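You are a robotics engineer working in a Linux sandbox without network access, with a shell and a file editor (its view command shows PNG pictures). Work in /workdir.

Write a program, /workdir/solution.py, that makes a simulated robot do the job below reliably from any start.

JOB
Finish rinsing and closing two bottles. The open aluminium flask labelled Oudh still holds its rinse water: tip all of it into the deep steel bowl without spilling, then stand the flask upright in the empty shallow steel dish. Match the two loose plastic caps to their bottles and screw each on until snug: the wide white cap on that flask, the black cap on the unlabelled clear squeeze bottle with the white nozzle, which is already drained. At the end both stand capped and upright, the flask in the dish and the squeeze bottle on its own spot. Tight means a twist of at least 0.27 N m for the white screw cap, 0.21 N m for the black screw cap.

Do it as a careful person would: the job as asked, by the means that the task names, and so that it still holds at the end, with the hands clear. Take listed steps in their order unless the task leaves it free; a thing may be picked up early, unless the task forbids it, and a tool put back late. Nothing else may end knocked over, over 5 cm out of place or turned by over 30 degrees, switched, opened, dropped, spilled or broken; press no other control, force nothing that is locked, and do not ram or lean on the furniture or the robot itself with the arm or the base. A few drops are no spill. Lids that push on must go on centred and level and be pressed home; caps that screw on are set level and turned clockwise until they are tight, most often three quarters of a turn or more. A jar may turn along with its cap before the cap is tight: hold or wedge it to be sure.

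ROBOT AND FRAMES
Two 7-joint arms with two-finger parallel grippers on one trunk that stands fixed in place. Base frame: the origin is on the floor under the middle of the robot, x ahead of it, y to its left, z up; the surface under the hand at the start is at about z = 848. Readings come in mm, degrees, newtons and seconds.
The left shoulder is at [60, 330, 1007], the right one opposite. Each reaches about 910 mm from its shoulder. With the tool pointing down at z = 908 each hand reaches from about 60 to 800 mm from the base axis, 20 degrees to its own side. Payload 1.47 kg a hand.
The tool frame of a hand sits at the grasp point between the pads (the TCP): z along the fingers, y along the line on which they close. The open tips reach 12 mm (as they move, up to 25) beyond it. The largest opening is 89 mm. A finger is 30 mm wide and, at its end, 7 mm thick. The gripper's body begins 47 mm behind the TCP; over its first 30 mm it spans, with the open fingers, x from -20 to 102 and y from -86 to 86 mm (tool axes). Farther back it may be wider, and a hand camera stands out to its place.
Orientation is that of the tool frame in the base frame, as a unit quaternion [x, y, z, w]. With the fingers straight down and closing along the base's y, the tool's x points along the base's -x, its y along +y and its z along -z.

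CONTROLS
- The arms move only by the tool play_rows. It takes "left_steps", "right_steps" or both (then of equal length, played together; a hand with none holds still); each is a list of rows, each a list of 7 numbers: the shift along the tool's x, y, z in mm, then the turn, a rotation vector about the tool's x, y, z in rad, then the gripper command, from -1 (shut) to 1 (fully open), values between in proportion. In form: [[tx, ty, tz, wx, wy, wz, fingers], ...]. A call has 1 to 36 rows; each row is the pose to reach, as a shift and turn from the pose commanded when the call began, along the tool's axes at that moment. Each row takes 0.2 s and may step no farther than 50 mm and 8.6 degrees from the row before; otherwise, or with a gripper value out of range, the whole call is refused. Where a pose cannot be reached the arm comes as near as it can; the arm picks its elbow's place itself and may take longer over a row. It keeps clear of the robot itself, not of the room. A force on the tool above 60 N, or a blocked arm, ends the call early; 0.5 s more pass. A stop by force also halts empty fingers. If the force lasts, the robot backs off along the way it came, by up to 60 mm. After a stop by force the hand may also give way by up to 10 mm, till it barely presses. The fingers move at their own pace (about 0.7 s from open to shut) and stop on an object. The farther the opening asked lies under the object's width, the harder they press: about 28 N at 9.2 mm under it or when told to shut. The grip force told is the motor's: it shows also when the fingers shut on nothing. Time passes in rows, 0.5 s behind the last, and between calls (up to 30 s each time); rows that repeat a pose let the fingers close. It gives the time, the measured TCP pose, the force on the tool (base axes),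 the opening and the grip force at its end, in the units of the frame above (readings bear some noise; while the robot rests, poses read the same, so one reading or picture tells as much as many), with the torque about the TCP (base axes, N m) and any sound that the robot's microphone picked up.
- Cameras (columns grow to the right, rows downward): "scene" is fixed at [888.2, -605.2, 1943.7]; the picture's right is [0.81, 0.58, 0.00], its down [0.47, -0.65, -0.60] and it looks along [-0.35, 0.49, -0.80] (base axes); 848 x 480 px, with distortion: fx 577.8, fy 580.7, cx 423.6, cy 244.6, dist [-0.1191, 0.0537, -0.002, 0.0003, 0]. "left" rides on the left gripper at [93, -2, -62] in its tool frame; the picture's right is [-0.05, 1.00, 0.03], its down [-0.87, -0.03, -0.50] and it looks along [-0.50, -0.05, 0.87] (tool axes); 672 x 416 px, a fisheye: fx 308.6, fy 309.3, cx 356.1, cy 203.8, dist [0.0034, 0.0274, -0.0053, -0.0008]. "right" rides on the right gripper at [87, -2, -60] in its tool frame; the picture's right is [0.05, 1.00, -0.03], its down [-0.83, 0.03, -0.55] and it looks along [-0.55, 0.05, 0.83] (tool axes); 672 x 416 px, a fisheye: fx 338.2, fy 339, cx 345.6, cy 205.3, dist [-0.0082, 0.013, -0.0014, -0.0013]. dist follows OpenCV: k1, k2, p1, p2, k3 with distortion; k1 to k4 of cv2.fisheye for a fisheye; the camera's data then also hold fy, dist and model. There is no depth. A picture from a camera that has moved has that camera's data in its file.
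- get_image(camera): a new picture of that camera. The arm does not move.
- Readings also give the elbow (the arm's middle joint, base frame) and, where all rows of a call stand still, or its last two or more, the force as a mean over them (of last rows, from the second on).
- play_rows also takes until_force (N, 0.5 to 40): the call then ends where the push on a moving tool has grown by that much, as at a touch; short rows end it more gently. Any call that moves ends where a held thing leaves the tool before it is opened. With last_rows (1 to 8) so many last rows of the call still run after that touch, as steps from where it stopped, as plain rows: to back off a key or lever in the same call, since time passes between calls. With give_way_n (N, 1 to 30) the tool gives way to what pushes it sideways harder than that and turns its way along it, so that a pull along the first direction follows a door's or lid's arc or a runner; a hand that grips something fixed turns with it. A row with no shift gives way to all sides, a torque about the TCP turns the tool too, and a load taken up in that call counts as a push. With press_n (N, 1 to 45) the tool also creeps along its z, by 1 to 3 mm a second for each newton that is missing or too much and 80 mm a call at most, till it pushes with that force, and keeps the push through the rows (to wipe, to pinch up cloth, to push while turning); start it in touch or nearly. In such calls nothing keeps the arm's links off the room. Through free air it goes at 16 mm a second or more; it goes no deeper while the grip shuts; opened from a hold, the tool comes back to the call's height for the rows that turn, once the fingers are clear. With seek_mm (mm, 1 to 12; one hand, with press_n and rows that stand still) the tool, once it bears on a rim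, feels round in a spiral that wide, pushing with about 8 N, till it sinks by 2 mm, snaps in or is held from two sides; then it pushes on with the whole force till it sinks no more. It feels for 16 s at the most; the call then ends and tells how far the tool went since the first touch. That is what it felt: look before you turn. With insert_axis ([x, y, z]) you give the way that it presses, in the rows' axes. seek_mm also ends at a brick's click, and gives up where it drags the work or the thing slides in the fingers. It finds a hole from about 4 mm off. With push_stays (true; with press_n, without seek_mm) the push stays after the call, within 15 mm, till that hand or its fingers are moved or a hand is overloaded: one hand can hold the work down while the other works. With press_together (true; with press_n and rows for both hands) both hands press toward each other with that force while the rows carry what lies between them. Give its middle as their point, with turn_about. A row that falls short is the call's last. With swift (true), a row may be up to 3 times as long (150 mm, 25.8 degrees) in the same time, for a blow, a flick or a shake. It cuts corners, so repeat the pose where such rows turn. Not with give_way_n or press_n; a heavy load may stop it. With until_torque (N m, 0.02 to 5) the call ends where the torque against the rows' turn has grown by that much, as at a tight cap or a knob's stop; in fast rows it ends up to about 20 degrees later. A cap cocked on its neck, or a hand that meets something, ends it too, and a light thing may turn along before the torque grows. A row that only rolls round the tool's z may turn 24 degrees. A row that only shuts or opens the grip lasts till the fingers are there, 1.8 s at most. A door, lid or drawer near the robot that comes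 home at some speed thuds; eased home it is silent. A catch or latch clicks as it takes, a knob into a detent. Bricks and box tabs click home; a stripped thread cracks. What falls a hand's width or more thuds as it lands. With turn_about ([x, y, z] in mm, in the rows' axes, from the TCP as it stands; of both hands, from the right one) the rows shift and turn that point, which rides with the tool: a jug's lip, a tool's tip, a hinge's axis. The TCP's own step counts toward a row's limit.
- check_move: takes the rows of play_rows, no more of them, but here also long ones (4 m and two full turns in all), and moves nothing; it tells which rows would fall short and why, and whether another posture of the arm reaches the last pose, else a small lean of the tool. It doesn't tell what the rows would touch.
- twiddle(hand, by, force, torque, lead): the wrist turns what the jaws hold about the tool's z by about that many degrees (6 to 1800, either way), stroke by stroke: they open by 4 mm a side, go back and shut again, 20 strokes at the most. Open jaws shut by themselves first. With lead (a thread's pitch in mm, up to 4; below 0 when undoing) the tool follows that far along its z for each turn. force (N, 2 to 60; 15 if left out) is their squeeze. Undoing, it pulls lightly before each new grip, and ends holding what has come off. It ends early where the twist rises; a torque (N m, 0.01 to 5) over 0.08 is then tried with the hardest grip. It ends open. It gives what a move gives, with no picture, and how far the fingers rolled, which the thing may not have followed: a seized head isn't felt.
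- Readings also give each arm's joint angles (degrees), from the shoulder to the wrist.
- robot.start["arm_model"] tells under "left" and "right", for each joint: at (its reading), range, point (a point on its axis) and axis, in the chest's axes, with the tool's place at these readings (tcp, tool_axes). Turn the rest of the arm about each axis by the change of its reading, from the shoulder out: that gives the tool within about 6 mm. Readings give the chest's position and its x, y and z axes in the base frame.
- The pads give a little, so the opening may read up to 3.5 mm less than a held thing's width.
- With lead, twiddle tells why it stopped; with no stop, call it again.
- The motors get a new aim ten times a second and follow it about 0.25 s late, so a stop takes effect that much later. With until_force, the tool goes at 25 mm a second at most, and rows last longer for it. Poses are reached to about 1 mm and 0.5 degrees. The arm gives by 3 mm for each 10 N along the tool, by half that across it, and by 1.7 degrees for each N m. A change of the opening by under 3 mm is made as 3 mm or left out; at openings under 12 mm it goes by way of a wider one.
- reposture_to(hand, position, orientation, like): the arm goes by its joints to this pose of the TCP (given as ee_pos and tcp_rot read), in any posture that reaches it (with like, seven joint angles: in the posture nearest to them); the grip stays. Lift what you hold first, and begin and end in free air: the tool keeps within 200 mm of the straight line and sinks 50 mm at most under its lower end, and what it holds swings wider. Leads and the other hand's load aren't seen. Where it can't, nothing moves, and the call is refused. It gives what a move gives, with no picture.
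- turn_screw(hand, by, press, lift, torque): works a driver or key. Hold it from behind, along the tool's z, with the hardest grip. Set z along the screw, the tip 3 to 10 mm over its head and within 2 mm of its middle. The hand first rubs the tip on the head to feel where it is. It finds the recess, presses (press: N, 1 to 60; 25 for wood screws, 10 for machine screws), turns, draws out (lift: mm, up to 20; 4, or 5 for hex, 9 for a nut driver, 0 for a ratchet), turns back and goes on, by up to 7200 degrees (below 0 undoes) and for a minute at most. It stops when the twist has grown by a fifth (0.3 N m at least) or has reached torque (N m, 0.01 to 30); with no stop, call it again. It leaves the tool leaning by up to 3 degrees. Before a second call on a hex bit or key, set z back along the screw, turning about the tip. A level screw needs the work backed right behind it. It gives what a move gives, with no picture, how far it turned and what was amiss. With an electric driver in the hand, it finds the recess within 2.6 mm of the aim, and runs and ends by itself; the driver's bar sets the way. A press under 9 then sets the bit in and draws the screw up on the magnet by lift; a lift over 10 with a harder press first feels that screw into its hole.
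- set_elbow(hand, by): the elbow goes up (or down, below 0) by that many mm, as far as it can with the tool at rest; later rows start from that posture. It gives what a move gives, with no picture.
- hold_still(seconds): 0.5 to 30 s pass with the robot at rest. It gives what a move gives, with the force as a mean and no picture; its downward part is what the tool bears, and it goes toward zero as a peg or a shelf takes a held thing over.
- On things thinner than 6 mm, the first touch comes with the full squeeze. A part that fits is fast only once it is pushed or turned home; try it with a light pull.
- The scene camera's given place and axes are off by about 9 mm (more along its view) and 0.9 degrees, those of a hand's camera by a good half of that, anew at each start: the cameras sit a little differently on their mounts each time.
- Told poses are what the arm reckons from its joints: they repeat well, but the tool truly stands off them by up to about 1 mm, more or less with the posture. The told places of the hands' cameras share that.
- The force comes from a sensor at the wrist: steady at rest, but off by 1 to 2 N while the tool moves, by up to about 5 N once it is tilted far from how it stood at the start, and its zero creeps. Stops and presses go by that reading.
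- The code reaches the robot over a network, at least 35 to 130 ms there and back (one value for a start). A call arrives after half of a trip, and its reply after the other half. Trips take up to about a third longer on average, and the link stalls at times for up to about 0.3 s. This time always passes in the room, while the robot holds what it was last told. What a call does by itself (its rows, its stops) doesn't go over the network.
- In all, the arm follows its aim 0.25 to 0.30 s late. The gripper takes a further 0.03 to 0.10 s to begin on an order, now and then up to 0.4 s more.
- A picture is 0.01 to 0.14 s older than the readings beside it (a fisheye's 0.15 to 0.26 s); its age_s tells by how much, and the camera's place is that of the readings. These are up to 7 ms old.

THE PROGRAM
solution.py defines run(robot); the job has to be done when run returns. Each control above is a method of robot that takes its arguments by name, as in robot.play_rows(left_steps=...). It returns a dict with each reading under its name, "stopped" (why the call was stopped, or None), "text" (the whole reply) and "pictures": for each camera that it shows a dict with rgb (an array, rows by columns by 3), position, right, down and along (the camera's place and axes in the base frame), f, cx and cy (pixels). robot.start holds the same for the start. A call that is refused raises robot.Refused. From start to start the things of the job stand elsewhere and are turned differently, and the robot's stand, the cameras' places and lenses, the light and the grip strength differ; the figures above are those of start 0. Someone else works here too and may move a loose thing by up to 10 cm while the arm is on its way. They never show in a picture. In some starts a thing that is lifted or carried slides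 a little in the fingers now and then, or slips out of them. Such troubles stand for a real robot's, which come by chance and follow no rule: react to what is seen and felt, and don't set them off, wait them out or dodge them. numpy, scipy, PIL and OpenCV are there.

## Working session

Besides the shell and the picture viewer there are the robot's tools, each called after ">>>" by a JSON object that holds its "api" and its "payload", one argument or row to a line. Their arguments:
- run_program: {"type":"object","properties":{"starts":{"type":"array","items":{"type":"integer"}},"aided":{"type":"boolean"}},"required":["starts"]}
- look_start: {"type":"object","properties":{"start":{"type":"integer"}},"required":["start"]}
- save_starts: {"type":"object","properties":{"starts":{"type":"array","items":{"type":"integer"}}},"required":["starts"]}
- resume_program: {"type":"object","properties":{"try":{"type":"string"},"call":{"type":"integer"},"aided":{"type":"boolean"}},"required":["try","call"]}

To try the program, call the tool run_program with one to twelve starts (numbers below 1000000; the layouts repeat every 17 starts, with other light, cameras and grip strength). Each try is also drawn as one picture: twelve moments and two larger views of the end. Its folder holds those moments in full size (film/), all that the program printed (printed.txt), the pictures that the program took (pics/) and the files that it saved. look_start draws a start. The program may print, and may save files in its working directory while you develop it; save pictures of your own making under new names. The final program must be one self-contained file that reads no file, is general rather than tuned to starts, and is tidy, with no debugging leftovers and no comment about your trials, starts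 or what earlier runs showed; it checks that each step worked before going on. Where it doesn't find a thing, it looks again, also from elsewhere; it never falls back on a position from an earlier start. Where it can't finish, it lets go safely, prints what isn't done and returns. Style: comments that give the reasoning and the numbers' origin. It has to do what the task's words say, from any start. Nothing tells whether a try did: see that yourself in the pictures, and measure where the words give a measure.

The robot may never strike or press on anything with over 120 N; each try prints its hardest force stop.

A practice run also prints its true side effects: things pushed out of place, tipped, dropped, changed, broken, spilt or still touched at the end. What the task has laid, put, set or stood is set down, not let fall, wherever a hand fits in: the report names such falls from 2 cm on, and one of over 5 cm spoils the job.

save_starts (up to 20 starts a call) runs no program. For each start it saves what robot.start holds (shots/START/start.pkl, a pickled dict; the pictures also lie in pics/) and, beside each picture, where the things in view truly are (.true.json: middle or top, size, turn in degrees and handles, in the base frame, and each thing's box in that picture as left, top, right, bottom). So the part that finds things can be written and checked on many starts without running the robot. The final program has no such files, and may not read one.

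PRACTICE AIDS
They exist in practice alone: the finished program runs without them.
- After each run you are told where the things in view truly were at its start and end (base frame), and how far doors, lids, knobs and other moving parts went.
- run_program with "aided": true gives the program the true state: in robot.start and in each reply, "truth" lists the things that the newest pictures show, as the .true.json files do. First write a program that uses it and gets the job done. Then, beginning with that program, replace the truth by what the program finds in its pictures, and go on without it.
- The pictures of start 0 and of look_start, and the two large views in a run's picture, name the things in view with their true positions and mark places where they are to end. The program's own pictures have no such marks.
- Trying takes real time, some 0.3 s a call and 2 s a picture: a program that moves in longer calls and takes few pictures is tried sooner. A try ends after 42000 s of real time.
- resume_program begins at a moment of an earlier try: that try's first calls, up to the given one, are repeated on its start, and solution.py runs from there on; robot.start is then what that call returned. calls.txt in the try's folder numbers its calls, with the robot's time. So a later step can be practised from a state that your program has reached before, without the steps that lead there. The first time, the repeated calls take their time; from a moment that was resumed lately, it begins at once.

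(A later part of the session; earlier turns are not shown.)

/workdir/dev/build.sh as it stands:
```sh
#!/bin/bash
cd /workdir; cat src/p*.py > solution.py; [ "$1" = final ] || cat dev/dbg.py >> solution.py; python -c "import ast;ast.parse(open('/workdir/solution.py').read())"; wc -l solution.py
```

>>> {"api": "resume_program", "payload": {
  "try": "052_start146",
  "call": 282
}}

```text
start 146: the program ran to its end; ended at 794 s after 88 calls; force stops 0; side effects: musk bottle was pushed out of place; musk bottle is still touched; picture: runs/054_start146/film.png
truly, at the start (base frame, mm): aluminium flask middle [542.0, -99.0, 782.0], turned -90.0 degrees; steel wash bowl middle [634.0, 57.0, 754.0], turned 108.0 degrees; steel drip dish middle [432.0, -78.0, 730.0], turned -90.0 degrees; plain plastic bottle middle [853.0, 119.0, 897.0], turned -90.0 degrees; white screw cap middle [521.0, -189.0, 729.0], turned -90.0 degrees
truly, at the end (base frame, mm): aluminium flask middle [432.0, -76.0, 786.0], turned -142.0 degrees; steel wash bowl middle [634.0, 57.0, 754.0], turned 108.0 degrees; steel drip dish middle [432.0, -78.0, 730.0], turned -90.0 degrees; plain plastic bottle middle [457.0, 82.0, 767.0], turned -97.0 degrees; black screw cap middle [457.0, 82.0, 815.0], turned 79.0 degrees; felt pen middle [548.0, 192.0, 725.0], turned 8.0 degrees; white screw cap middle [432.0, -76.0, 843.0], turned 17.0 degrees; syringe plunger middle [617.0, 184.0, 730.0], slid to -0.0 (shut 0.0, open 58.0); syringe middle [619.0, 203.0, 730.0], turned -96.0 degrees; roller plug middle [540.0, 331.0, 731.0], turned 106.0 degrees; steel plug dish middle [560.0, 336.0, 729.0], turned -90.0 degrees; roller plug middle [581.0, 331.0, 731.0], turned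 14.0 degrees; roller plug middle [549.0, 354.0, 731.0], turned 39.0 degrees; roller plug middle [572.0, 355.0, 731.0], turned 81.0 degrees; gold cap middle [536.0, 433.0, 736.0], turned -90.0 degrees; gold cap middle [560.0, 441.0, 736.0], turned -90.0 degrees
truly, parts that move: syringe plunger slides from 0 (shut) to 58 (open) mm: -0 at the start, -0 to -0 on the way, -0 at the end
[454.   81.8 831.9 -36.    0.    0.    0. ] [0.2]
The black cap is tight: 0.27 N m after 461 degrees.
robot 794 s, cpu 0 s, 98 MB
```

```bash
cd /workdir && cp dev/solution_final_052.py solution.py; sed 's/ q \[[^]]*\]//' runs/054_start146/log.txt | cut -c1-175; ls runs/054_start146/pics | grep png | tail -2
```

```text
tighten right bottle
    1 t631 play_r r [454.1  81.8 831.8] yaw -36.0 F [0.0, 0.5, -0.4] T [-0.08, -0.02, 0.0] g 36.3 0N   
    2 t633 play_r r [454.   81.8 831.8] yaw -36.0 F [-0.1, 0.2, -0.3] T [-0.04, -0.03, 0.01] g 36.3 0N   
    3 t634 hold_s r [454.   81.8 831.8] yaw -36.0 F [0.0, 0.3, -0.2] T [-0.05, -0.02, 0.0] g 36.3 0N   
    4 t636 play_r r [454.7  82.8 832.3] yaw -36.0 F [1.8, 2.7, 0.0] T [-0.04, -0.03, 0.01] g 24.8 28N   
    5 t638 play_r r [455.7  83.7 831.7] yaw -64.2 F [0.2, 1.0, 1.2] T [0.03, -0.01, 0.05] g 24.8 28N {'until_torque': 0.24149999999999996, 'press_n': 4} stopped in row 11 (rig
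level_cap right black cap [454.9  83.  831.9 -36.    0.    0.    0. ]
    6 t641 play_r r [455.   83.3 832. ] yaw -36.4 F [-0.9, -0.5, 2.2] T [-0.04, -0.04, 0.0] g 24.8 28N   
    7 t643 play_r r [454.9  83.2 830.8] yaw -36.1 F [0.1, -0.2, -0.5] T [0.02, 0.0, 0.01] g 28.3 0N   
    8 t645 play_r r [454.9  83.2 830.8] yaw -36.1 F [0.0, -0.2, -0.4] T [0.03, -0.02, 0.01] g 36.3 0N   
    9 t648 play_r r [455.1  82.8 831.1] yaw 243.6 F [-0.6, 0.0, -0.4] T [-0.01, -0.11, 0.01] g 36.3 0N   
    10 t650 play_r r [456.2  82.2 831.7] yaw 243.6 F [2.2, -0.9, -0.1] T [-0.06, -0.07, 0.01] g 26.0 28N   
    11 t652 play_r r [455.3  83.1 831.3] yaw 244.0 F [0.3, 0.1, -0.5] T [-0.02, 0.0, 0.01] g 29.9 1N   
    12 t654 play_r r [455.2  83.1 831.3] yaw 244.0 F [0.1, 0.1, -0.3] T [-0.01, -0.01, 0.01] g 36.1 0N   
    13 t657 play_r r [455.3  83.2 831.1] yaw -36.4 F [0.0, -0.1, -0.4] T [0.0, -0.01, 0.01] g 36.1 0N   
    14 t658 hold_s r [455.3  83.2 831.1] yaw -36.4 F [0.0, 0.1, -0.3] T [-0.02, -0.02, 0.01] g 36.1 0N   
    15 t660 play_r r [455.3  83.2 831.1] yaw -36.4 F [-0.2, 0.0, -0.2] T [-0.03, -0.03, 0.01] g 25.5 28N   
    16 t665 play_r r [457.5  83.6 830.3] yaw 243.5 F [2.7, 0.2, 3.6] T [-0.12, -0.06, 0.02] g 25.5 28N {'until_torque': 0.24149999999999996, 'press_n': 4}  
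    17 t666 hold_s r [457.5  83.6 830.3] yaw 243.5 F [2.7, 0.4, 3.5] T [-0.15, -0.06, 0.02] g 25.5 28N   
    18 t669 play_r r [457.9  83.9 830.3] yaw 243.5 F [-0.1, 0.1, -0.2] T [-0.03, -0.03, 0.01] g 29.7 0N   
    19 t671 play_r r [457.9  83.9 830.3] yaw 243.5 F [-0.1, 0.3, -0.2] T [-0.05, -0.02, 0.01] g 35.6 0N   
    20 t674 play_r r [454.5  83.  829. ] yaw -36.3 F [-0.3, 0.1, -0.3] T [-0.02, -0.06, 0.02] g 35.6 0N   
    21 t675 play_r r [455.4  83.1 831.2] yaw -35.9 F [-0.4, 0.1, -0.3] T [-0.03, -0.08, 0.0] g 35.6 0N   
    22 t676 hold_s r [455.4  83.1 831.2] yaw -35.9 F [-0.3, 0.0, -0.3] T [-0.01, -0.06, 0.01] g 35.6 0N   
    23 t678 play_r r [455.2  83.  832. ] yaw -35.9 F [-0.5, 0.3, -0.3] T [-0.05, -0.08, 0.01] g 26.0 28N   
    24 t683 play_r r [457.9  83.5 831.3] yaw 244.1 F [1.2, -0.5, 4.6] T [-0.16, -0.1, 0.02] g 26.0 28N {'until_torque': 0.24149999999999996, 'press_n': 4}  
    25 t684 hold_s r [457.9  83.6 831.3] yaw 244.1 F [1.0, -0.1, 4.9] T [-0.2, -0.14, 0.01] g 26.0 28N   
    26 t687 play_r r [458.1  83.5 831.4] yaw 244.1 F [-0.3, 0.2, -0.2] T [-0.04, -0.06, 0.0] g 30.4 0N   
    27 t689 play_r r [458.1  83.5 831.4] yaw 244.1 F [-0.2, 0.2, -0.1] T [-0.05, -0.05, 0.01] g 36.3 0N   
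    28 t692 play_r r [455.1  82.7 828.1] yaw -36.0 F [-0.4, 0.0, -0.5] T [-0.02, -0.09, 0.0] g 36.3 0N   
    29 t694 play_r r [455.3  83.7 832. ] yaw -36.1 F [-0.3, 0.0, -0.4] T [0.0, -0.06, 0.01] g 36.3 0N   
    30 t695 hold_s r [455.2  83.5 831.7] yaw -36.1 F [0.1, 0.1, -0.5] T [-0.02, -0.01, 0.01] g 36.3 0N   
    31 t696 play_r r [454.9  83.2 831.7] yaw -36.1 F [-0.6, -0.1, -0.4] T [-0.08, -0.01, 0.0] g 26.0 27N   
    32 t701 play_r r [456.3  83.1 831.2] yaw 243.8 F [4.1, 1.9, -0.4] T [-0.08, -0.27, 0.03] g 26.0 28N {'until_torque': 0.24149999999999996}  
    33 t702 hold_s r [456.3  83.1 831.3] yaw 243.8 F [4.4, 1.7, -0.3] T [-0.05, -0.23, 0.03] g 26.0 28N   
    34 t705 play_r r [456.1  83.4 831.2] yaw 243.9 F [-0.4, 0.1, -0.1] T [-0.02, -0.07, 0.01] g 30.4 0N   
    35 t707 play_r r [456.1  83.5 831.2] yaw 243.9 F [-0.3, 0.0, -0.4] T [0.0, -0.07, 0.01] g 36.3 0N   
    36 t710 play_r r [454.8  83.3 832.3] yaw -36.0 F [-0.3, 0.3, -0.2] T [-0.05, -0.07, 0.01] g 36.3 0N   
    37 t711 hold_s r [454.7  83.3 832.3] yaw -36.1 F [-0.3, 0.2, -0.3] T [-0.03, -0.06, 0.01] g 36.3 0N   
    38 t713 play_r r [454.8  83.3 832.3] yaw -36.1 F [0.0, 0.2, -0.2] T [-0.03, -0.04, 0.0] g 25.5 28N   
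    39 t718 play_r r [456.3  83.3 831.5] yaw 243.7 F [4.4, 1.2, -0.5] T [-0.11, -0.24, 0.02] g 25.5 28N {'until_torque': 0.24149999999999996}  
    40 t719 hold_s r [456.4  83.3 831.5] yaw 243.7 F [4.4, 1.0, -0.4] T [-0.09, -0.25, 0.02] g 25.5 28N   
    41 t723 play_r r [457.6  83.9 831.7] yaw 243.3 F [-0.2, 0.2, -0.4] T [-0.04, -0.06, 0.02] g 29.7 0N   
    42 t724 play_r r [457.6  83.9 831.7] yaw 243.3 F [-0.3, 0.1, -0.5] T [-0.03, -0.06, 0.01] g 35.6 0N   
    43 t728 play_r r [454.4  83.3 832.5] yaw -36.0 F [-0.2, 0.1, 0.0] T [-0.01, -0.04, 0.01] g 36.1 0N   
    44 t729 hold_s r [454.1  83.4 832.3] yaw -36.1 F [0.1, 0.1, -0.3] T [-0.02, -0.01, 0.01] g 36.1 0N   
    45 t730 play_r r [454.2  83.4 832.3] yaw -36.1 F [0.4, 0.3, -0.3] T [-0.01, 0.01, 0.01] g 25.5 28N   
    46 t736 play_r r [457.1  83.3 831.8] yaw 243.9 F [3.5, 2.5, 0.8] T [-0.05, -0.26, 0.03] g 25.5 28N {'until_torque': 0.24149999999999996}  
    47 t737 hold_s r [457.1  83.3 831.8] yaw 243.9 F [3.3, 2.4, 0.8] T [-0.05, -0.27, 0.02] g 25.5 28N   
    48 t740 play_r r [457.5  83.2 831.7] yaw 243.8 F [-0.5, 0.1, -0.3] T [-0.02, -0.1, 0.02] g 29.9 0N   
    49 t741 play_r r [457.5  83.2 831.7] yaw 243.8 F [-0.4, 0.1, -0.3] T [-0.02, -0.09, 0.01] g 35.6 0N   
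    50 t745 play_r r [454.7  83.8 831.7] yaw -36.1 F [-0.2, 0.1, -0.5] T [-0.02, -0.05, 0.01] g 35.6 0N   
    51 t746 hold_s r [454.7  83.7 831.8] yaw -36.2 F [-0.3, 0.1, -0.5] T [-0.03, -0.05, 0.02] g 35.6 0N   
    52 t747 play_r r [454.7  83.6 831.8] yaw -35.6 F [-0.5, -0.5, 0.0] T [-0.02, -0.03, 0.02] g 26.0 28N   
    53 t751 play_r r [455.   84.5 831.6] yaw -85.2 F [0.5, 1.2, 0.4] T [0.02, -0.07, 0.0] g 26.0 28N {'until_torque': 0.24149999999999996} stopped in row 16 (right hand): the 
wring right 0.02 0.336
    54 t752 play_r r [455.2  84.6 831.7] yaw -86.4 F [0.4, 0.9, 0.2] T [0.06, -0.01, 0.07] g 26.0 28N   
    55 t753 hold_s r [455.1  84.7 831.8] yaw -86.4 F [0.1, 0.6, 0.1] T [0.09, -0.05, 0.06] g 26.0 28N   
    56 t754 play_r r [455.2  84.5 831.9] yaw -87.7 F [-0.3, 1.2, -0.5] T [0.14, -0.06, 0.07] g 26.0 28N   
    57 t755 hold_s r [455.2  84.4 831.8] yaw -87.7 F [-0.2, 1.5, -0.5] T [0.1, -0.08, 0.06] g 26.0 28N   
    58 t756 play_r r [455.3  84.5 831.7] yaw -88.5 F [0.0, 1.5, -0.2] T [-0.03, -0.07, 0.1] g 26.0 28N   
    59 t758 hold_s r [455.3  84.6 831.7] yaw -88.5 F [-0.1, 1.3, -0.5] T [-0.03, -0.08, 0.09] g 26.0 28N   
    60 t759 play_r r [455.2  84.2 831.7] yaw -89.8 F [0.4, 0.6, -0.4] T [0.04, -0.08, 0.24] g 25.5 28N   
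    61 t760 hold_s r [455.2  84.3 831.7] yaw -89.8 F [0.7, 0.8, -0.4] T [0.0, -0.09, 0.23] g 25.5 28N   
    62 t761 play_r r [455.3  84.5 831.7] yaw 269.7 F [0.5, 0.4, -0.3] T [0.06, -0.06, 0.31] g 25.5 28N   
    63 t762 hold_s r [455.2  84.5 831.7] yaw 269.7 F [0.3, 0.4, -0.4] T [0.07, -0.08, 0.3] g 25.5 28N   
    64 t763 play_r r [455.3  84.5 831.7] yaw 269.2 F [0.4, 0.6, -0.5] T [-0.03, -0.04, 0.34] g 25.5 28N   
    65 t764 hold_s r [455.3  84.5 831.7] yaw 269.2 F [0.5, 0.3, -0.4] T [-0.01, -0.02, 0.34] g 25.5 28N   
  -> wring 0.32
    66 t767 play_r r [455.4  84.5 831.6] yaw 269.1 F [-0.3, 0.3, -0.2] T [-0.05, -0.06, 0.02] g 29.9 0N   
    67 t768 play_r r [455.4  84.5 831.6] yaw 268.9 F [-0.2, 0.4, -0.2] T [-0.08, -0.05, 0.02] g 36.1 0N   
    68 t771 play_r r [454.6  82.7 831.8] yaw -36.0 F [-0.2, 0.2, -0.2] T [-0.05, -0.05, 0.01] g 36.1 0N   
    69 t772 hold_s r [454.7  82.6 831.8] yaw -36.1 F [0.0, 0.3, -0.5] T [-0.05, -0.01, 0.01] g 36.1 0N   
    70 t774 play_r r [454.5  82.3 831.8] yaw -36.1 F [-1.2, -1.2, 0.2] T [-0.08, 0.01, 0.0] g 26.0 28N   
    71 t775 play_r r [454.6  82.6 832.1] yaw -37.2 F [-1.2, 0.4, -0.5] T [-0.03, -0.08, 0.01] g 26.0 28N {'until_torque': 0.24149999999999996} stopped in row 3 (right hand): t
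wring right 0.01 0.336
    72 t776 play_r r [454.6  82.7 832.1] yaw -38.4 F [-0.3, 0.6, -0.2] T [-0.04, -0.04, 0.07] g 26.0 27N   
    73 t777 hold_s r [454.5  82.7 832. ] yaw -38.4 F [-0.2, 0.8, -0.2] T [-0.05, -0.08, 0.07] g 26.0 28N   
    74 t778 play_r r [454.5  82.8 832. ] yaw -39.0 F [-0.3, 0.3, -0.1] T [-0.03, -0.06, 0.26] g 26.0 28N   
    75 t779 hold_s r [454.5  82.8 832.1] yaw -39.0 F [-0.3, 0.3, 0.1] T [-0.01, -0.05, 0.26] g 26.0 28N   
    76 t780 play_r r [454.5  82.9 832. ] yaw -39.5 F [-0.1, 0.6, -0.2] T [-0.04, -0.04, 0.29] g 26.0 28N   
    77 t781 hold_s r [454.5  82.9 832.1] yaw -39.5 F [-0.2, 0.9, -0.1] T [-0.08, -0.05, 0.28] g 26.0 28N   
    78 t782 play_r r [454.4  83.  832.1] yaw -40.1 F [-0.1, 0.7, -0.3] T [-0.02, -0.04, 0.28] g 26.0 28N   
    79 t784 hold_s r [454.4  83.  832. ] yaw -40.1 F [-0.1, 0.6, -0.3] T [-0.01, -0.05, 0.28] g 26.0 28N   
    80 t785 play_r r [454.5  82.5 832.2] yaw -40.6 F [0.3, 0.9, -0.4] T [0.02, -0.01, 0.27] g 26.0 28N   
    81 t786 hold_s r [454.4  82.6 832. ] yaw -40.6 F [0.1, 0.8, -0.4] T [0.02, -0.02, 0.27] g 26.0 28N   
    82 t787 play_r r [454.5  82.7 832. ] yaw -41.2 F [-0.1, 0.4, -0.3] T [0.0, -0.06, 0.27] g 26.0 28N   
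    83 t788 hold_s r [454.4  82.7 832.1] yaw -41.2 F [0.0, 0.3, -0.5] T [0.02, -0.04, 0.27] g 26.0 27N   
  -> wring 0.27
    84 t790 play_r r [454.6  82.5 832. ] yaw -41.8 F [-0.2, 0.1, -0.4] T [-0.02, -0.06, 0.02] g 29.9 0N   
    85 t792 play_r r [454.6  82.5 832. ] yaw -41.8 F [-0.2, 0.0, -0.5] T [-0.01, -0.05, 0.02] g 36.1 0N   
    86 t794 play_r r [454.8  81.9 892.3] yaw -41.8 F [-0.3, -0.3, -0.4] T [0.03, -0.07, 0.01] g 36.1 0N   
417_left.png
418_right.png
```

View /workdir/runs/054_start146/pics/417_left.png

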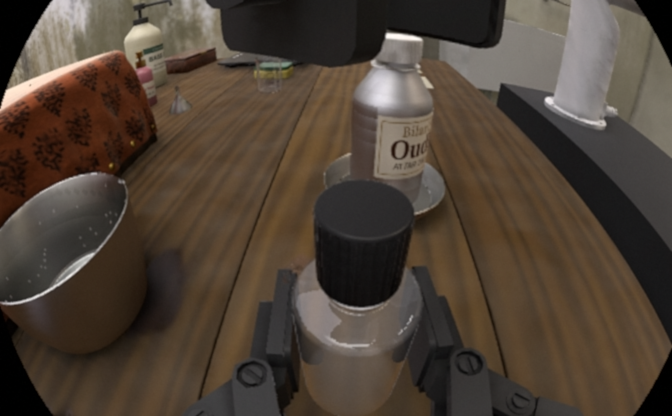

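```bash
cd /workdir && ls runs | tail -3 && dev/build.sh final && diff dev/solution_final_052.py solution.py; md5sum solution.py; grep -n "open(\"\|pickle\|truth\|development" solution.py; rm -rf dev/src_ctx10; cp -r src dev/src_ctx10
```

```text
052_start152
053_start146
054_start146
1778 solution.py
1616a1617,1624
>     def level_cap(self, hand, cap, first):
>         """Turn a cocked cap back and grip it crosswise, since the jaws straighten it only along their closing line."""
>         rig = self.rig
>         rig.move(hand, first, CAREFUL)
>         rig.open(hand, KINDS[cap].width + 10)
>         rig.move(hand, turned(first, -STROKE), BRISK)
>         rig.grip(hand, cap)
> 
1649,1653c1657,1659
<             twist = self.wring(hand, zero, 1.6 * tight) if stopped else self.twist(hand) - zero
<             stroke = first[AZIMUTH] - rig.poses[hand][AZIMUTH]
<             if twist > tight and self.screwed[bottle] + stroke < 180:
<                 # No thread is that short: the cap sits cocked, and turning it back lets it drop into place.
<                 rig.move(hand, first, CAREFUL)
---
>             if stopped and self.screwed[bottle] + first[AZIMUTH] - rig.poses[hand][AZIMUTH] < 180:
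>                 # No thread is that short: the cap sits cocked, and must not be forced on.
>                 self.level_cap(hand, cap, first)
1655c1661,1662
<             self.screwed[bottle] += stroke
---
>             twist = self.wring(hand, zero, 1.6 * tight) if stopped else self.twist(hand) - zero
>             self.screwed[bottle] += first[AZIMUTH] - rig.poses[hand][AZIMUTH]
18cf48937c17aa861f47dd921fe3034a  solution.py
```

>>> {"api": "run_program", "payload": {
  "starts": [153,154,155,156,157,158,159,160,161,162,163,164]
}}

```text
start 153: the program ran to its end; ended at 665 s after 315 calls; force stops 0; side effects: none; picture: runs/055_start153/film.png
truly, at the start (base frame, mm): aluminium flask middle [703.0, 102.0, 781.0], turned 97.0 degrees; steel wash bowl middle [639.0, -26.0, 752.0], turned 17.0 degrees; steel drip dish middle [815.0, 95.0, 728.0], turned 97.0 degrees; plain plastic bottle middle [421.0, -153.0, 895.0], turned 97.0 degrees; white nozzle middle [421.0, -153.0, 941.0], turned 97.0 degrees; roller plug middle [386.0, -66.0, 855.0], turned -37.0 degrees; black screw cap middle [497.0, -194.0, 862.0], turned 97.0 degrees; roll-on bottle middle [349.0, 30.0, 882.0], turned 97.0 degrees; oil pump middle [294.0, 441.0, 908.0], slid to -0.0 (shut 0.0, open 13.0); atomiser button middle [449.0, 311.0, 817.0], slid to -0.0 (shut 0.0, open 6.0)
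truly, at the end (base frame, mm): aluminium flask middle [813.0, 97.0, 785.0], turned 114.0 degrees; steel wash bowl middle [639.0, -26.0, 752.0], turned 17.0 degrees; steel drip dish middle [815.0, 95.0, 728.0], turned 97.0 degrees; plain plastic bottle middle [421.0, -152.0, 895.0], turned 95.0 degrees; oil pump middle [294.0, 441.0, 908.0], slid to -0.0 (shut 0.0, open 13.0); black screw cap middle [421.0, -152.0, 943.0], turned 5.0 degrees; pump bottle middle [280.0, 439.0, 801.0], turned 97.0 degrees; atomiser button middle [449.0, 311.0, 817.0], slid to -0.0 (shut 0.0, open 6.0); glass stirring rod middle [276.0, 288.0, 779.0], turned 46.0 degrees; steel tumbler middle [266.0, 278.0, 754.0], turned 46.0 degrees; black screw cap middle [555.0, -429.0, 813.0], turned 100.0 degrees; black screw cap middle [536.0, -522.0, 813.0], turned 98.0 degrees; rose water atomiser middle [449.0, 311.0, 762.0], turned 127.0 degrees; gift case lid middle [295.0, 592.0, 755.0], turned to -0.0 degrees (shut 0.0, open 105.0)
truly, parts that move: oil pump slides from 0 (shut) to 13 (open) mm: -0 at the start, -0 to -0 on the way, -0 at the end; atomiser button slides from 0 (shut) to 6 (open) mm: -0 at the start, -0 to -0 on the way, -0 at the end; syringe plunger slides from 0 (shut) to 58 (open) mm: -0 at the start, -0 to -0 on the way, -0 at the end; gift case lid turns from 0 (shut) to 105 (open) degrees: -0 at the start, -0 to -0 on the way, -0 at the end
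The white cap is tight: 0.47 N m after 274 degrees.
The black cap is tight: 0.38 N m after 453 degrees.
Done: the flask is emptied, and both bottles stand capped in their places.

start 154: the program ran to its end; ended at 741 s after 358 calls; force stops 0; side effects: none; picture: runs/055_start154/film.png
truly, at the start (base frame, mm): aluminium flask middle [740.0, 70.0, 769.0], turned 97.0 degrees; steel wash bowl middle [705.0, -69.0, 741.0], turned -71.0 degrees; steel drip dish middle [852.0, 63.0, 717.0], turned 97.0 degrees; plain plastic bottle middle [459.0, -185.0, 884.0], turned 97.0 degrees; white nozzle middle [459.0, -185.0, 930.0], turned 97.0 degrees; roll-on bottle middle [386.0, -3.0, 871.0], turned 97.0 degrees; roller plug middle [423.0, -99.0, 844.0], turned -37.0 degrees; black screw cap middle [534.0, -227.0, 851.0], turned 97.0 degrees; oil pump middle [331.0, 408.0, 897.0], slid to -0.0 (shut 0.0, open 13.0); glass stirring rod middle [382.0, 271.0, 767.0], turned 131.0 degrees; atomiser button middle [523.0, 314.0, 806.0], slid to -0.0 (shut 0.0, open 6.0)
truly, at the end (base frame, mm): aluminium flask middle [853.0, 64.0, 773.0], turned 87.0 degrees; steel wash bowl middle [705.0, -69.0, 741.0], turned -71.0 degrees; steel drip dish middle [852.0, 63.0, 717.0], turned 97.0 degrees; plain plastic bottle middle [459.0, -185.0, 884.0], turned 89.0 degrees; oil pump middle [331.0, 408.0, 897.0], slid to -0.0 (shut 0.0, open 13.0); black screw cap middle [459.0, -185.0, 931.0], turned -2.0 degrees; pump bottle middle [317.0, 407.0, 790.0], turned 97.0 degrees; glass stirring rod middle [382.0, 271.0, 767.0], turned 131.0 degrees; atomiser button middle [523.0, 314.0, 806.0], slid to -0.0 (shut 0.0, open 6.0); gift case lid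 middle [316.0, 559.0, 744.0], turned to -0.0 degrees (shut 0.0, open 105.0); steel tumbler middle [392.0, 260.0, 743.0], turned 131.0 degrees; roller plug middle [423.0, -99.0, 844.0], turned -37.0 degrees
truly, parts that move: oil pump slides from 0 (shut) to 13 (open) mm: -0 at the start, -0 to -0 on the way, -0 at the end; atomiser button slides from 0 (shut) to 6 (open) mm: -0 at the start, -0 to -0 on the way, -0 at the end; kitchen scale tare button slides from 0 (shut) to 2 (open) mm: -0 at the start, -0 to -0 on the way, -0 at the end; gift case lid turns from 0 (shut) to 105 (open) degrees: -0 at the start, -0 to -0 on the way, -0 at the end; syringe plunger slides from 0 (shut) to 58 (open) mm: -0 at the start, -0 to -0 on the way, -0 at the end
The white cap is tight: 0.48 N m after 284 degrees.
The black cap is tight: 0.25 N m after 464 degrees.
Done: the flask is emptied, and both bottles stand capped in their places.

start 155: the program ran to its end; ended at 720 s after 334 calls; force stops 0; side effects: none; picture: runs/055_start155/film.png
truly, at the start (base frame, mm): aluminium flask middle [557.0, -153.0, 775.0], turned -89.0 degrees; steel wash bowl middle [581.0, -10.0, 747.0], turned 106.0 degrees; steel drip dish middle [447.0, -136.0, 723.0], turned -89.0 degrees; plain plastic bottle middle [862.0, 74.0, 890.0], turned -89.0 degrees
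truly, at the end (base frame, mm): aluminium flask middle [448.0, -135.0, 779.0], turned -74.0 degrees; steel wash bowl middle [581.0, -10.0, 747.0], turned 106.0 degrees; steel drip dish middle [448.0, -135.0, 723.0], turned -89.0 degrees; plain plastic bottle middle [863.0, 73.0, 890.0], turned -89.0 degrees; white screw cap middle [448.0, -135.0, 836.0], turned -119.0 degrees
truly, parts that move: syringe plunger slides from 0 (shut) to 58 (open) mm: -0 at the start, -0 to -0 on the way, -0 at the end; atomiser button slides from 0 (shut) to 6 (open) mm: -0 at the start, -0 to -0 on the way, -0 at the end; oil pump slides from 0 (shut) to 13 (open) mm: -0 at the start, -0 to -0 on the way, -0 at the end
The white cap is tight: 0.48 N m after 273 degrees.
The black cap is tight: 0.34 N m after 453 degrees.
Done: the flask is emptied, and both bottles stand capped in their places.

start 156: the program ran to its end; ended at 775 s after 338 calls; force stops 0; side effects: none; picture: runs/055_start156/film.png
truly, at the start (base frame, mm): aluminium flask middle [534.0, -194.0, 784.0], turned -94.0 degrees; steel wash bowl middle [618.0, -90.0, 756.0], turned -107.0 degrees; steel drip dish middle [425.0, -167.0, 732.0], turned -94.0 degrees; plain plastic bottle middle [858.0, 4.0, 899.0], turned -94.0 degrees
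truly, at the end (base frame, mm): aluminium flask middle [424.0, -167.0, 788.0], turned -65.0 degrees; steel wash bowl middle [618.0, -90.0, 756.0], turned -107.0 degrees; steel drip dish middle [425.0, -167.0, 732.0], turned -94.0 degrees; plain plastic bottle middle [857.0, 3.0, 899.0], turned -78.0 degrees; white screw cap middle [424.0, -167.0, 845.0], turned 40.0 degrees
truly, parts that move: syringe plunger slides from 0 (shut) to 58 (open) mm: -0 at the start, -0 to -0 on the way, -0 at the end; atomiser button slides from 0 (shut) to 6 (open) mm: -0 at the start, -0 to -0 on the way, -0 at the end; oil pump slides from 0 (shut) to 13 (open) mm: -0 at the start, -0 to -0 on the way, -0 at the end
The white cap is tight: 0.49 N m after 272 degrees.
The black cap is tight: 0.46 N m after 448 degrees.
Done: the flask is emptied, and both bottles stand capped in their places.

start 157: the program ran to its end; ended at 735 s after 340 calls; force stops 0; side effects: none; picture: runs/055_start157/film.png
truly, at the start (base frame, mm): aluminium flask middle [727.0, 16.0, 772.0], turned 84.0 degrees; steel wash bowl middle [649.0, -117.0, 743.0], turned 65.0 degrees; steel drip dish middle [834.0, -15.0, 719.0], turned 84.0 degrees; plain plastic bottle middle [396.0, -169.0, 886.0], turned 84.0 degrees; white nozzle middle [396.0, -169.0, 932.0], turned 84.0 degrees; black screw cap middle [460.0, -227.0, 854.0], turned 84.0 degrees; roller plug middle [380.0, -77.0, 847.0], turned -50.0 degrees; roll-on bottle middle [366.0, 25.0, 874.0], turned 84.0 degrees; black screw cap middle [464.0, -468.0, 804.0], turned 87.0 degrees; atomiser button middle [549.0, 242.0, 808.0], slid to -0.0 (shut 0.0, open 6.0)
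truly, at the end (base frame, mm): aluminium flask middle [833.0, -15.0, 776.0], turned 85.0 degrees; steel wash bowl middle [649.0, -117.0, 743.0], turned 65.0 degrees; steel drip dish middle [834.0, -15.0, 719.0], turned 84.0 degrees; plain plastic bottle middle [394.0, -169.0, 886.0], turned 83.0 degrees; oil pump middle [404.0, 438.0, 899.0], slid to -0.0 (shut 0.0, open 13.0); black screw cap middle [394.0, -169.0, 934.0], turned -7.0 degrees; pump bottle middle [390.0, 440.0, 793.0], turned 84.0 degrees; glass stirring rod middle [331.0, 336.0, 770.0], turned 122.0 degrees; black screw cap middle [464.0, -468.0, 804.0], turned 87.0 degrees; black screw cap middle [425.0, -555.0, 804.0], turned 85.0 degrees; steel tumbler middle [339.0, 323.0, 746.0], turned 122.0 degrees; attar stock bottle middle [464.0, -468.0, 756.0], turned 87.0 degrees; black screw cap middle [445.0, -647.0, 804.0], turned 84.0 degrees; gold cap middle [292.0, -666.0, 785.0], turned 136.0 degrees
truly, parts that move: atomiser button slides from 0 (shut) to 6 (open) mm: -0 at the start, -0 to -0 on the way, -0 at the end; oil pump slides from 0 (shut) to 13 (open) mm: -0 at the start, -0 to -0 on the way, -0 at the end; kitchen scale tare button slides from 0 (shut) to 2 (open) mm: -0 at the start, -0 to -0 on the way, -0 at the end; gift case lid turns from 0 (shut) to 105 (open) degrees: -0 at the start, -0 to -0 on the way, -0 at the end; syringe plunger slides from 0 (shut) to 58 (open) mm: -0 at the start, -0 to -0 on the way, -0 at the end
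The white cap is tight: 0.50 N m after 276 degrees.
The black cap is tight: 0.40 N m after 452 degrees.
Done: the flask is emptied, and both bottles stand capped in their places.

start 158: the program ran to its end; ended at 728 s after 340 calls; force stops 0; side effects: none; picture: runs/055_start158/film.png
truly, at the start (base frame, mm): aluminium flask middle [704.0, 102.0, 786.0], turned 95.0 degrees; steel wash bowl middle [682.0, -67.0, 757.0], turned -164.0 degrees; steel drip dish middle [815.0, 91.0, 733.0], turned 95.0 degrees; plain plastic bottle middle [414.0, -143.0, 900.0], turned 95.0 degrees; white nozzle middle [414.0, -143.0, 946.0], turned 95.0 degrees; roll-on bottle middle [348.0, 41.0, 888.0], turned 95.0 degrees; black screw cap middle [488.0, -188.0, 867.0], turned 95.0 degrees; roller plug middle [381.0, -56.0, 860.0], turned -39.0 degrees; atomiser button middle [465.0, 302.0, 822.0], slid to -0.0 (shut 0.0, open 6.0); oil pump middle [307.0, 454.0, 913.0], slid to -0.0 (shut 0.0, open 13.0)
truly, at the end (base frame, mm): aluminium flask middle [814.0, 92.0, 790.0], turned 123.0 degrees; steel wash bowl middle [682.0, -67.0, 757.0], turned -164.0 degrees; steel drip dish middle [816.0, 91.0, 733.0], turned 95.0 degrees; plain plastic bottle middle [413.0, -144.0, 900.0], turned 93.0 degrees; oil pump middle [307.0, 454.0, 913.0], slid to -0.0 (shut 0.0, open 13.0); black screw cap middle [413.0, -144.0, 948.0], turned 3.0 degrees; pump bottle middle [293.0, 453.0, 806.0], turned 95.0 degrees; glass stirring rod middle [274.0, 319.0, 784.0], turned 38.0 degrees; atomiser button middle [465.0, 302.0, 822.0], slid to -0.0 (shut 0.0, open 6.0); black screw cap middle [538.0, -424.0, 818.0], turned 98.0 degrees; steel tumbler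 middle [262.0, 310.0, 759.0], turned 38.0 degrees; black screw cap middle [515.0, -516.0, 818.0], turned 96.0 degrees; gold cap middle [414.0, -624.0, 799.0], turned 145.0 degrees; rose water atomiser middle [465.0, 302.0, 767.0], turned 109.0 degrees; gift case lid middle [282.0, 601.0, 761.0], turned to -0.0 degrees (shut 0.0, open 105.0); roll-on bottle middle [348.0, 41.0, 888.0], turned 95.0 degrees
truly, parts that move: atomiser button slides from 0 (shut) to 6 (open) mm: -0 at the start, -0 to -0 on the way, -0 at the end; oil pump slides from 0 (shut) to 13 (open) mm: -0 at the start, -0 to -0 on the way, -0 at the end; syringe plunger slides from 0 (shut) to 58 (open) mm: -0 at the start, -0 to -0 on the way, -0 at the end; gift case lid turns from 0 (shut) to 105 (open) degrees: -0 at the start, -0 to -0 on the way, -0 at the end
The white cap is tight: 0.48 N m after 274 degrees.
The black cap is tight: 0.37 N m after 455 degrees.
Done: the flask is emptied, and both bottles stand capped in their places.

start 159: the program ran to its end; ended at 1445 s after 698 calls; force stops 0; side effects: something was spilt; picture: runs/055_start159/film.png
truly, at the start (base frame, mm): aluminium flask middle [706.0, 28.0, 779.0], turned 83.0 degrees; steel wash bowl middle [616.0, -144.0, 751.0], turned -87.0 degrees; steel drip dish middle [813.0, -5.0, 727.0], turned 83.0 degrees; plain plastic bottle middle [373.0, -154.0, 894.0], turned 83.0 degrees; white nozzle middle [373.0, -154.0, 940.0], turned 83.0 degrees; roll-on bottle middle [345.0, 40.0, 881.0], turned 83.0 degrees; black screw cap middle [436.0, -212.0, 861.0], turned 83.0 degrees; roller plug middle [358.0, -62.0, 854.0], turned -51.0 degrees; atomiser button middle [447.0, 329.0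, 816.0], slid to -0.0 (shut 0.0, open 6.0); oil pump middle [388.0, 453.0, 907.0], slid to -0.0 (shut 0.0, open 13.0); glass stirring rod middle [310.0, 355.0, 778.0], turned 136.0 degrees
truly, at the end (base frame, mm): aluminium flask middle [812.0, -5.0, 783.0], turned -157.0 degrees; steel wash bowl middle [616.0, -144.0, 751.0], turned -87.0 degrees; steel drip dish middle [813.0, -5.0, 727.0], turned 83.0 degrees; plain plastic bottle middle [373.0, -154.0, 894.0], turned 84.0 degrees; oil pump middle [388.0, 453.0, 907.0], slid to -0.0 (shut 0.0, open 13.0); black screw cap middle [373.0, -154.0, 942.0], turned 113.0 degrees; white nozzle middle [373.0, -154.0, 940.0], turned 84.0 degrees; black screw cap middle [438.0, -454.0, 811.0], turned 87.0 degrees; atomiser button middle [447.0, 329.0, 816.0], slid to -0.0 (shut 0.0, open 6.0); pump bottle middle [374.0, 455.0, 800.0], turned 83.0 degrees; glass stirring rod middle [310.0, 355.0, 778.0], turned 136.0 degrees; black screw cap middle [397.0, -540.0, 811.0], turned 85.0 degrees; steel tumbler middle [320.0, 345.0, 753.0], turned 136.0 degrees; attar stock bottle middle [438.0, -454.0, 764.0], turned 87.0 degrees; black screw cap middle [416.0, -633.0, 811.0], turned 83.0 degrees; gold cap middle [279.0, -633.0, 792.0], turned 59.0 degrees
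truly, parts that move: atomiser button slides from 0 (shut) to 6 (open) mm: -0 at the start, -0 to -0 on the way, -0 at the end; oil pump slides from 0 (shut) to 13 (open) mm: -0 at the start, -0 to -0 on the way, -0 at the end; kitchen scale tare button slides from 0 (shut) to 2 (open) mm: -0 at the start, -0 to -0 on the way, -0 at the end; gift case lid turns from 0 (shut) to 105 (open) degrees: -0 at the start, -0 to -0 on the way, -0 at the end; syringe plunger slides from 0 (shut) to 58 (open) mm: -0 at the start, -0 to -0 on the way, -0 at the end
Trouble: the right hand does not hold the flask: its opening reads 42 mm.
Trouble: the right hand does not hold the flask: its opening reads 42 mm.
Trouble: the right hand does not hold the flask: its opening reads 42 mm.
The white cap is tight: 0.44 N m after 273 degrees.
The black cap is tight: 0.37 N m after 447 degrees.
Done: the flask is emptied, and both bottles stand capped in their places.

start 160: the program ran to its end; ended at 763 s after 340 calls; force stops 0; side effects: none; picture: runs/055_start160/film.png
truly, at the start (base frame, mm): aluminium flask middle [523.0, -148.0, 780.0], turned -92.0 degrees; steel wash bowl middle [557.0, 22.0, 751.0], turned -60.0 degrees; steel drip dish middle [414.0, -124.0, 727.0], turned -92.0 degrees; plain plastic bottle middle [840.0, 61.0, 894.0], turned -92.0 degrees
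truly, at the end (base frame, mm): aluminium flask middle [414.0, -126.0, 784.0], turned -81.0 degrees; steel wash bowl middle [557.0, 22.0, 751.0], turned -60.0 degrees; steel drip dish middle [414.0, -124.0, 727.0], turned -92.0 degrees; plain plastic bottle middle [841.0, 60.0, 894.0], turned -96.0 degrees; white screw cap middle [414.0, -126.0, 841.0], turned 24.0 degrees; tester card middle [310.0, -511.0, 718.0], turned -92.0 degrees
truly, parts that move: syringe plunger slides from 0 (shut) to 58 (open) mm: -0 at the start, -0 to -0 on the way, -0 at the end; atomiser button slides from 0 (shut) to 6 (open) mm: -0 at the start, -0 to -0 on the way, -0 at the end; oil pump slides from 0 (shut) to 13 (open) mm: -0 at the start, -0 to -0 on the way, -0 at the end; kitchen scale tare button slides from 0 (shut) to 2 (open) mm: -0 at the start, -0 to -0 on the way, -0 at the end
The white cap is tight: 0.49 N m after 275 degrees.
The black cap is tight: 0.41 N m after 448 degrees.
Done: the flask is emptied, and both bottles stand capped in their places.

start 161: the program ran to its end; ended at 743 s after 340 calls; force stops 0; side effects: none; picture: runs/055_start161/film.png
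truly, at the start (base frame, mm): aluminium flask middle [546.0, -170.0, 767.0], turned -91.0 degrees; steel wash bowl middle [599.0, -38.0, 739.0], turned -8.0 degrees; steel drip dish middle [436.0, -147.0, 715.0], turned -91.0 degrees; plain plastic bottle middle [861.0, 43.0, 882.0], turned -91.0 degrees
truly, at the end (base frame, mm): aluminium flask middle [438.0, -153.0, 771.0], turned -64.0 degrees; steel wash bowl middle [599.0, -38.0, 739.0], turned -8.0 degrees; steel drip dish middle [438.0, -147.0, 715.0], turned -91.0 degrees; plain plastic bottle middle [861.0, 42.0, 882.0], turned -78.0 degrees; white screw cap middle [438.0, -153.0, 828.0], turned 13.0 degrees
truly, parts that move: syringe plunger slides from 0 (shut) to 58 (open) mm: -0 at the start, -0 to -0 on the way, -0 at the end; atomiser button slides from 0 (shut) to 6 (open) mm: -0 at the start, -0 to -0 on the way, -0 at the end; oil pump slides from 0 (shut) to 13 (open) mm: -0 at the start, -0 to -0 on the way, -0 at the end
The white cap is tight: 0.51 N m after 272 degrees.
The black cap is tight: 0.34 N m after 453 degrees.
Done: the flask is emptied, and both bottles stand capped in their places.

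start 162: the program ran to its end; ended at 672 s after 313 calls; force stops 0; side effects: none; picture: runs/055_start162/film.png
truly, at the start (base frame, mm): aluminium flask middle [689.0, 60.0, 773.0], turned 92.0 degrees; steel wash bowl middle [633.0, -102.0, 744.0], turned -128.0 degrees; steel drip dish middle [799.0, 43.0, 720.0], turned 92.0 degrees; plain plastic bottle middle [385.0, -169.0, 887.0], turned 92.0 degrees; white nozzle middle [385.0, -169.0, 933.0], turned 92.0 degrees; roll-on bottle middle [330.0, 19.0, 874.0], turned 92.0 degrees; black screw cap middle [457.0, -217.0, 854.0], turned 92.0 degrees; roller plug middle [357.0, -79.0, 847.0], turned -42.0 degrees; oil pump middle [311.0, 434.0, 900.0], slid to -0.0 (shut 0.0, open 13.0); glass stirring rod middle [364.0, 294.0, 771.0], turned 53.0 degrees; atomiser button middle [494.0, 359.0, 809.0], slid to -0.0 (shut 0.0, open 6.0); steel tumbler middle [355.0, 282.0, 746.0], turned 53.0 degrees
truly, at the end (base frame, mm): aluminium flask middle [799.0, 43.0, 777.0], turned 104.0 degrees; steel wash bowl middle [633.0, -102.0, 744.0], turned -128.0 degrees; steel drip dish middle [799.0, 43.0, 720.0], turned 92.0 degrees; plain plastic bottle middle [383.0, -170.0, 887.0], turned 89.0 degrees; oil pump middle [311.0, 434.0, 900.0], slid to -0.0 (shut 0.0, open 13.0); black screw cap middle [383.0, -170.0, 935.0], turned -1.0 degrees; pump bottle middle [297.0, 434.0, 793.0], turned 92.0 degrees; atomiser button middle [494.0, 359.0, 809.0], slid to -0.0 (shut 0.0, open 6.0); black screw cap middle [494.0, -456.0, 805.0], turned 95.0 degrees; glass stirring rod middle [364.0, 294.0, 771.0], turned 53.0 degrees; black screw cap middle [466.0, -547.0, 805.0], turned 93.0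 degrees; steel tumbler middle [355.0, 282.0, 746.0], turned 53.0 degrees; gift case lid middle [314.0, 586.0, 748.0], turned to -0.0 degrees (shut 0.0, open 105.0); roller plug middle [357.0, -79.0, 847.0], turned -42.0 degrees; rose water atomiser middle [494.0, 359.0, 754.0], turned 67.0 degrees
truly, parts that move: oil pump slides from 0 (shut) to 13 (open) mm: -0 at the start, -0 to -0 on the way, -0 at the end; atomiser button slides from 0 (shut) to 6 (open) mm: -0 at the start, -0 to -0 on the way, -0 at the end; kitchen scale tare button slides from 0 (shut) to 2 (open) mm: -0 at the start, -0 to -0 on the way, -0 at the end; gift case lid turns from 0 (shut) to 105 (open) degrees: -0 at the start, -0 to -0 on the way, -0 at the end; syringe plunger slides from 0 (shut) to 58 (open) mm: -0 at the start, -0 to -0 on the way, -0 at the end
The white cap is tight: 0.50 N m after 271 degrees.
The black cap is tight: 0.42 N m after 451 degrees.
Done: the flask is emptied, and both bottles stand capped in their places.

start 163: the program ran to its end; ended at 739 s after 330 calls; force stops 0; side effects: none; picture: runs/055_start163/film.png
truly, at the start (base frame, mm): aluminium flask middle [542.0, -99.0, 782.0], turned -90.0 degrees; steel wash bowl middle [634.0, 57.0, 754.0], turned 108.0 degrees; steel drip dish middle [432.0, -78.0, 730.0], turned -90.0 degrees; plain plastic bottle middle [853.0, 119.0, 897.0], turned -90.0 degrees
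truly, at the end (base frame, mm): aluminium flask middle [434.0, -77.0, 786.0], turned -120.0 degrees; steel wash bowl middle [634.0, 57.0, 754.0], turned 108.0 degrees; steel drip dish middle [432.0, -78.0, 730.0], turned -90.0 degrees; plain plastic bottle middle [855.0, 117.0, 897.0], turned -91.0 degrees; tester card middle [340.0, -467.0, 721.0], turned -90.0 degrees
truly, parts that move: syringe plunger slides from 0 (shut) to 58 (open) mm: -0 at the start, -0 to -0 on the way, -0 at the end; atomiser button slides from 0 (shut) to 6 (open) mm: -0 at the start, -0 to -0 on the way, -0 at the end; oil pump slides from 0 (shut) to 13 (open) mm: -0 at the start, -0 to -0 on the way, -0 at the end; kitchen scale tare button slides from 0 (shut) to 2 (open) mm: -0 at the start, -0 to -0 on the way, -0 at the end
The white cap is tight: 0.49 N m after 270 degrees.
The black cap is tight: 0.35 N m after 450 degrees.
Done: the flask is emptied, and both bottles stand capped in their places.

start 164: the program ran to its end; ended at 727 s after 328 calls; force stops 0; side effects: none; picture: runs/055_start164/film.png
truly, at the start (base frame, mm): aluminium flask middle [580.0, -101.0, 785.0], turned -83.0 degrees; steel wash bowl middle [622.0, 11.0, 756.0], turned 131.0 degrees; steel drip dish middle [468.0, -94.0, 732.0], turned -83.0 degrees; plain plastic bottle middle [861.0, 154.0, 899.0], turned -83.0 degrees; white screw cap middle [571.0, -193.0, 732.0], turned -83.0 degrees
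truly, at the end (base frame, mm): aluminium flask middle [467.0, -96.0, 789.0], turned -79.0 degrees; steel wash bowl middle [622.0, 11.0, 756.0], turned 131.0 degrees; steel drip dish middle [468.0, -95.0, 732.0], turned -83.0 degrees; plain plastic bottle middle [858.0, 156.0, 899.0], turned -90.0 degrees
truly, parts that move: syringe plunger slides from 0 (shut) to 58 (open) mm: -0 at the start, -0 to -0 on the way, -0 at the end; atomiser button slides from 0 (shut) to 6 (open) mm: -0 at the start, -0 to -0 on the way, -0 at the end; oil pump slides from 0 (shut) to 13 (open) mm: -0 at the start, -0 to -0 on the way, -0 at the end; kitchen scale tare button slides from 0 (shut) to 2 (open) mm: -0 at the start, -0 to -0 on the way, -0 at the end
The white cap is tight: 0.49 N m after 272 degrees.
The black cap is tight: 0.37 N m after 443 degrees.
Done: the flask is emptied, and both bottles stand capped in their places.
```

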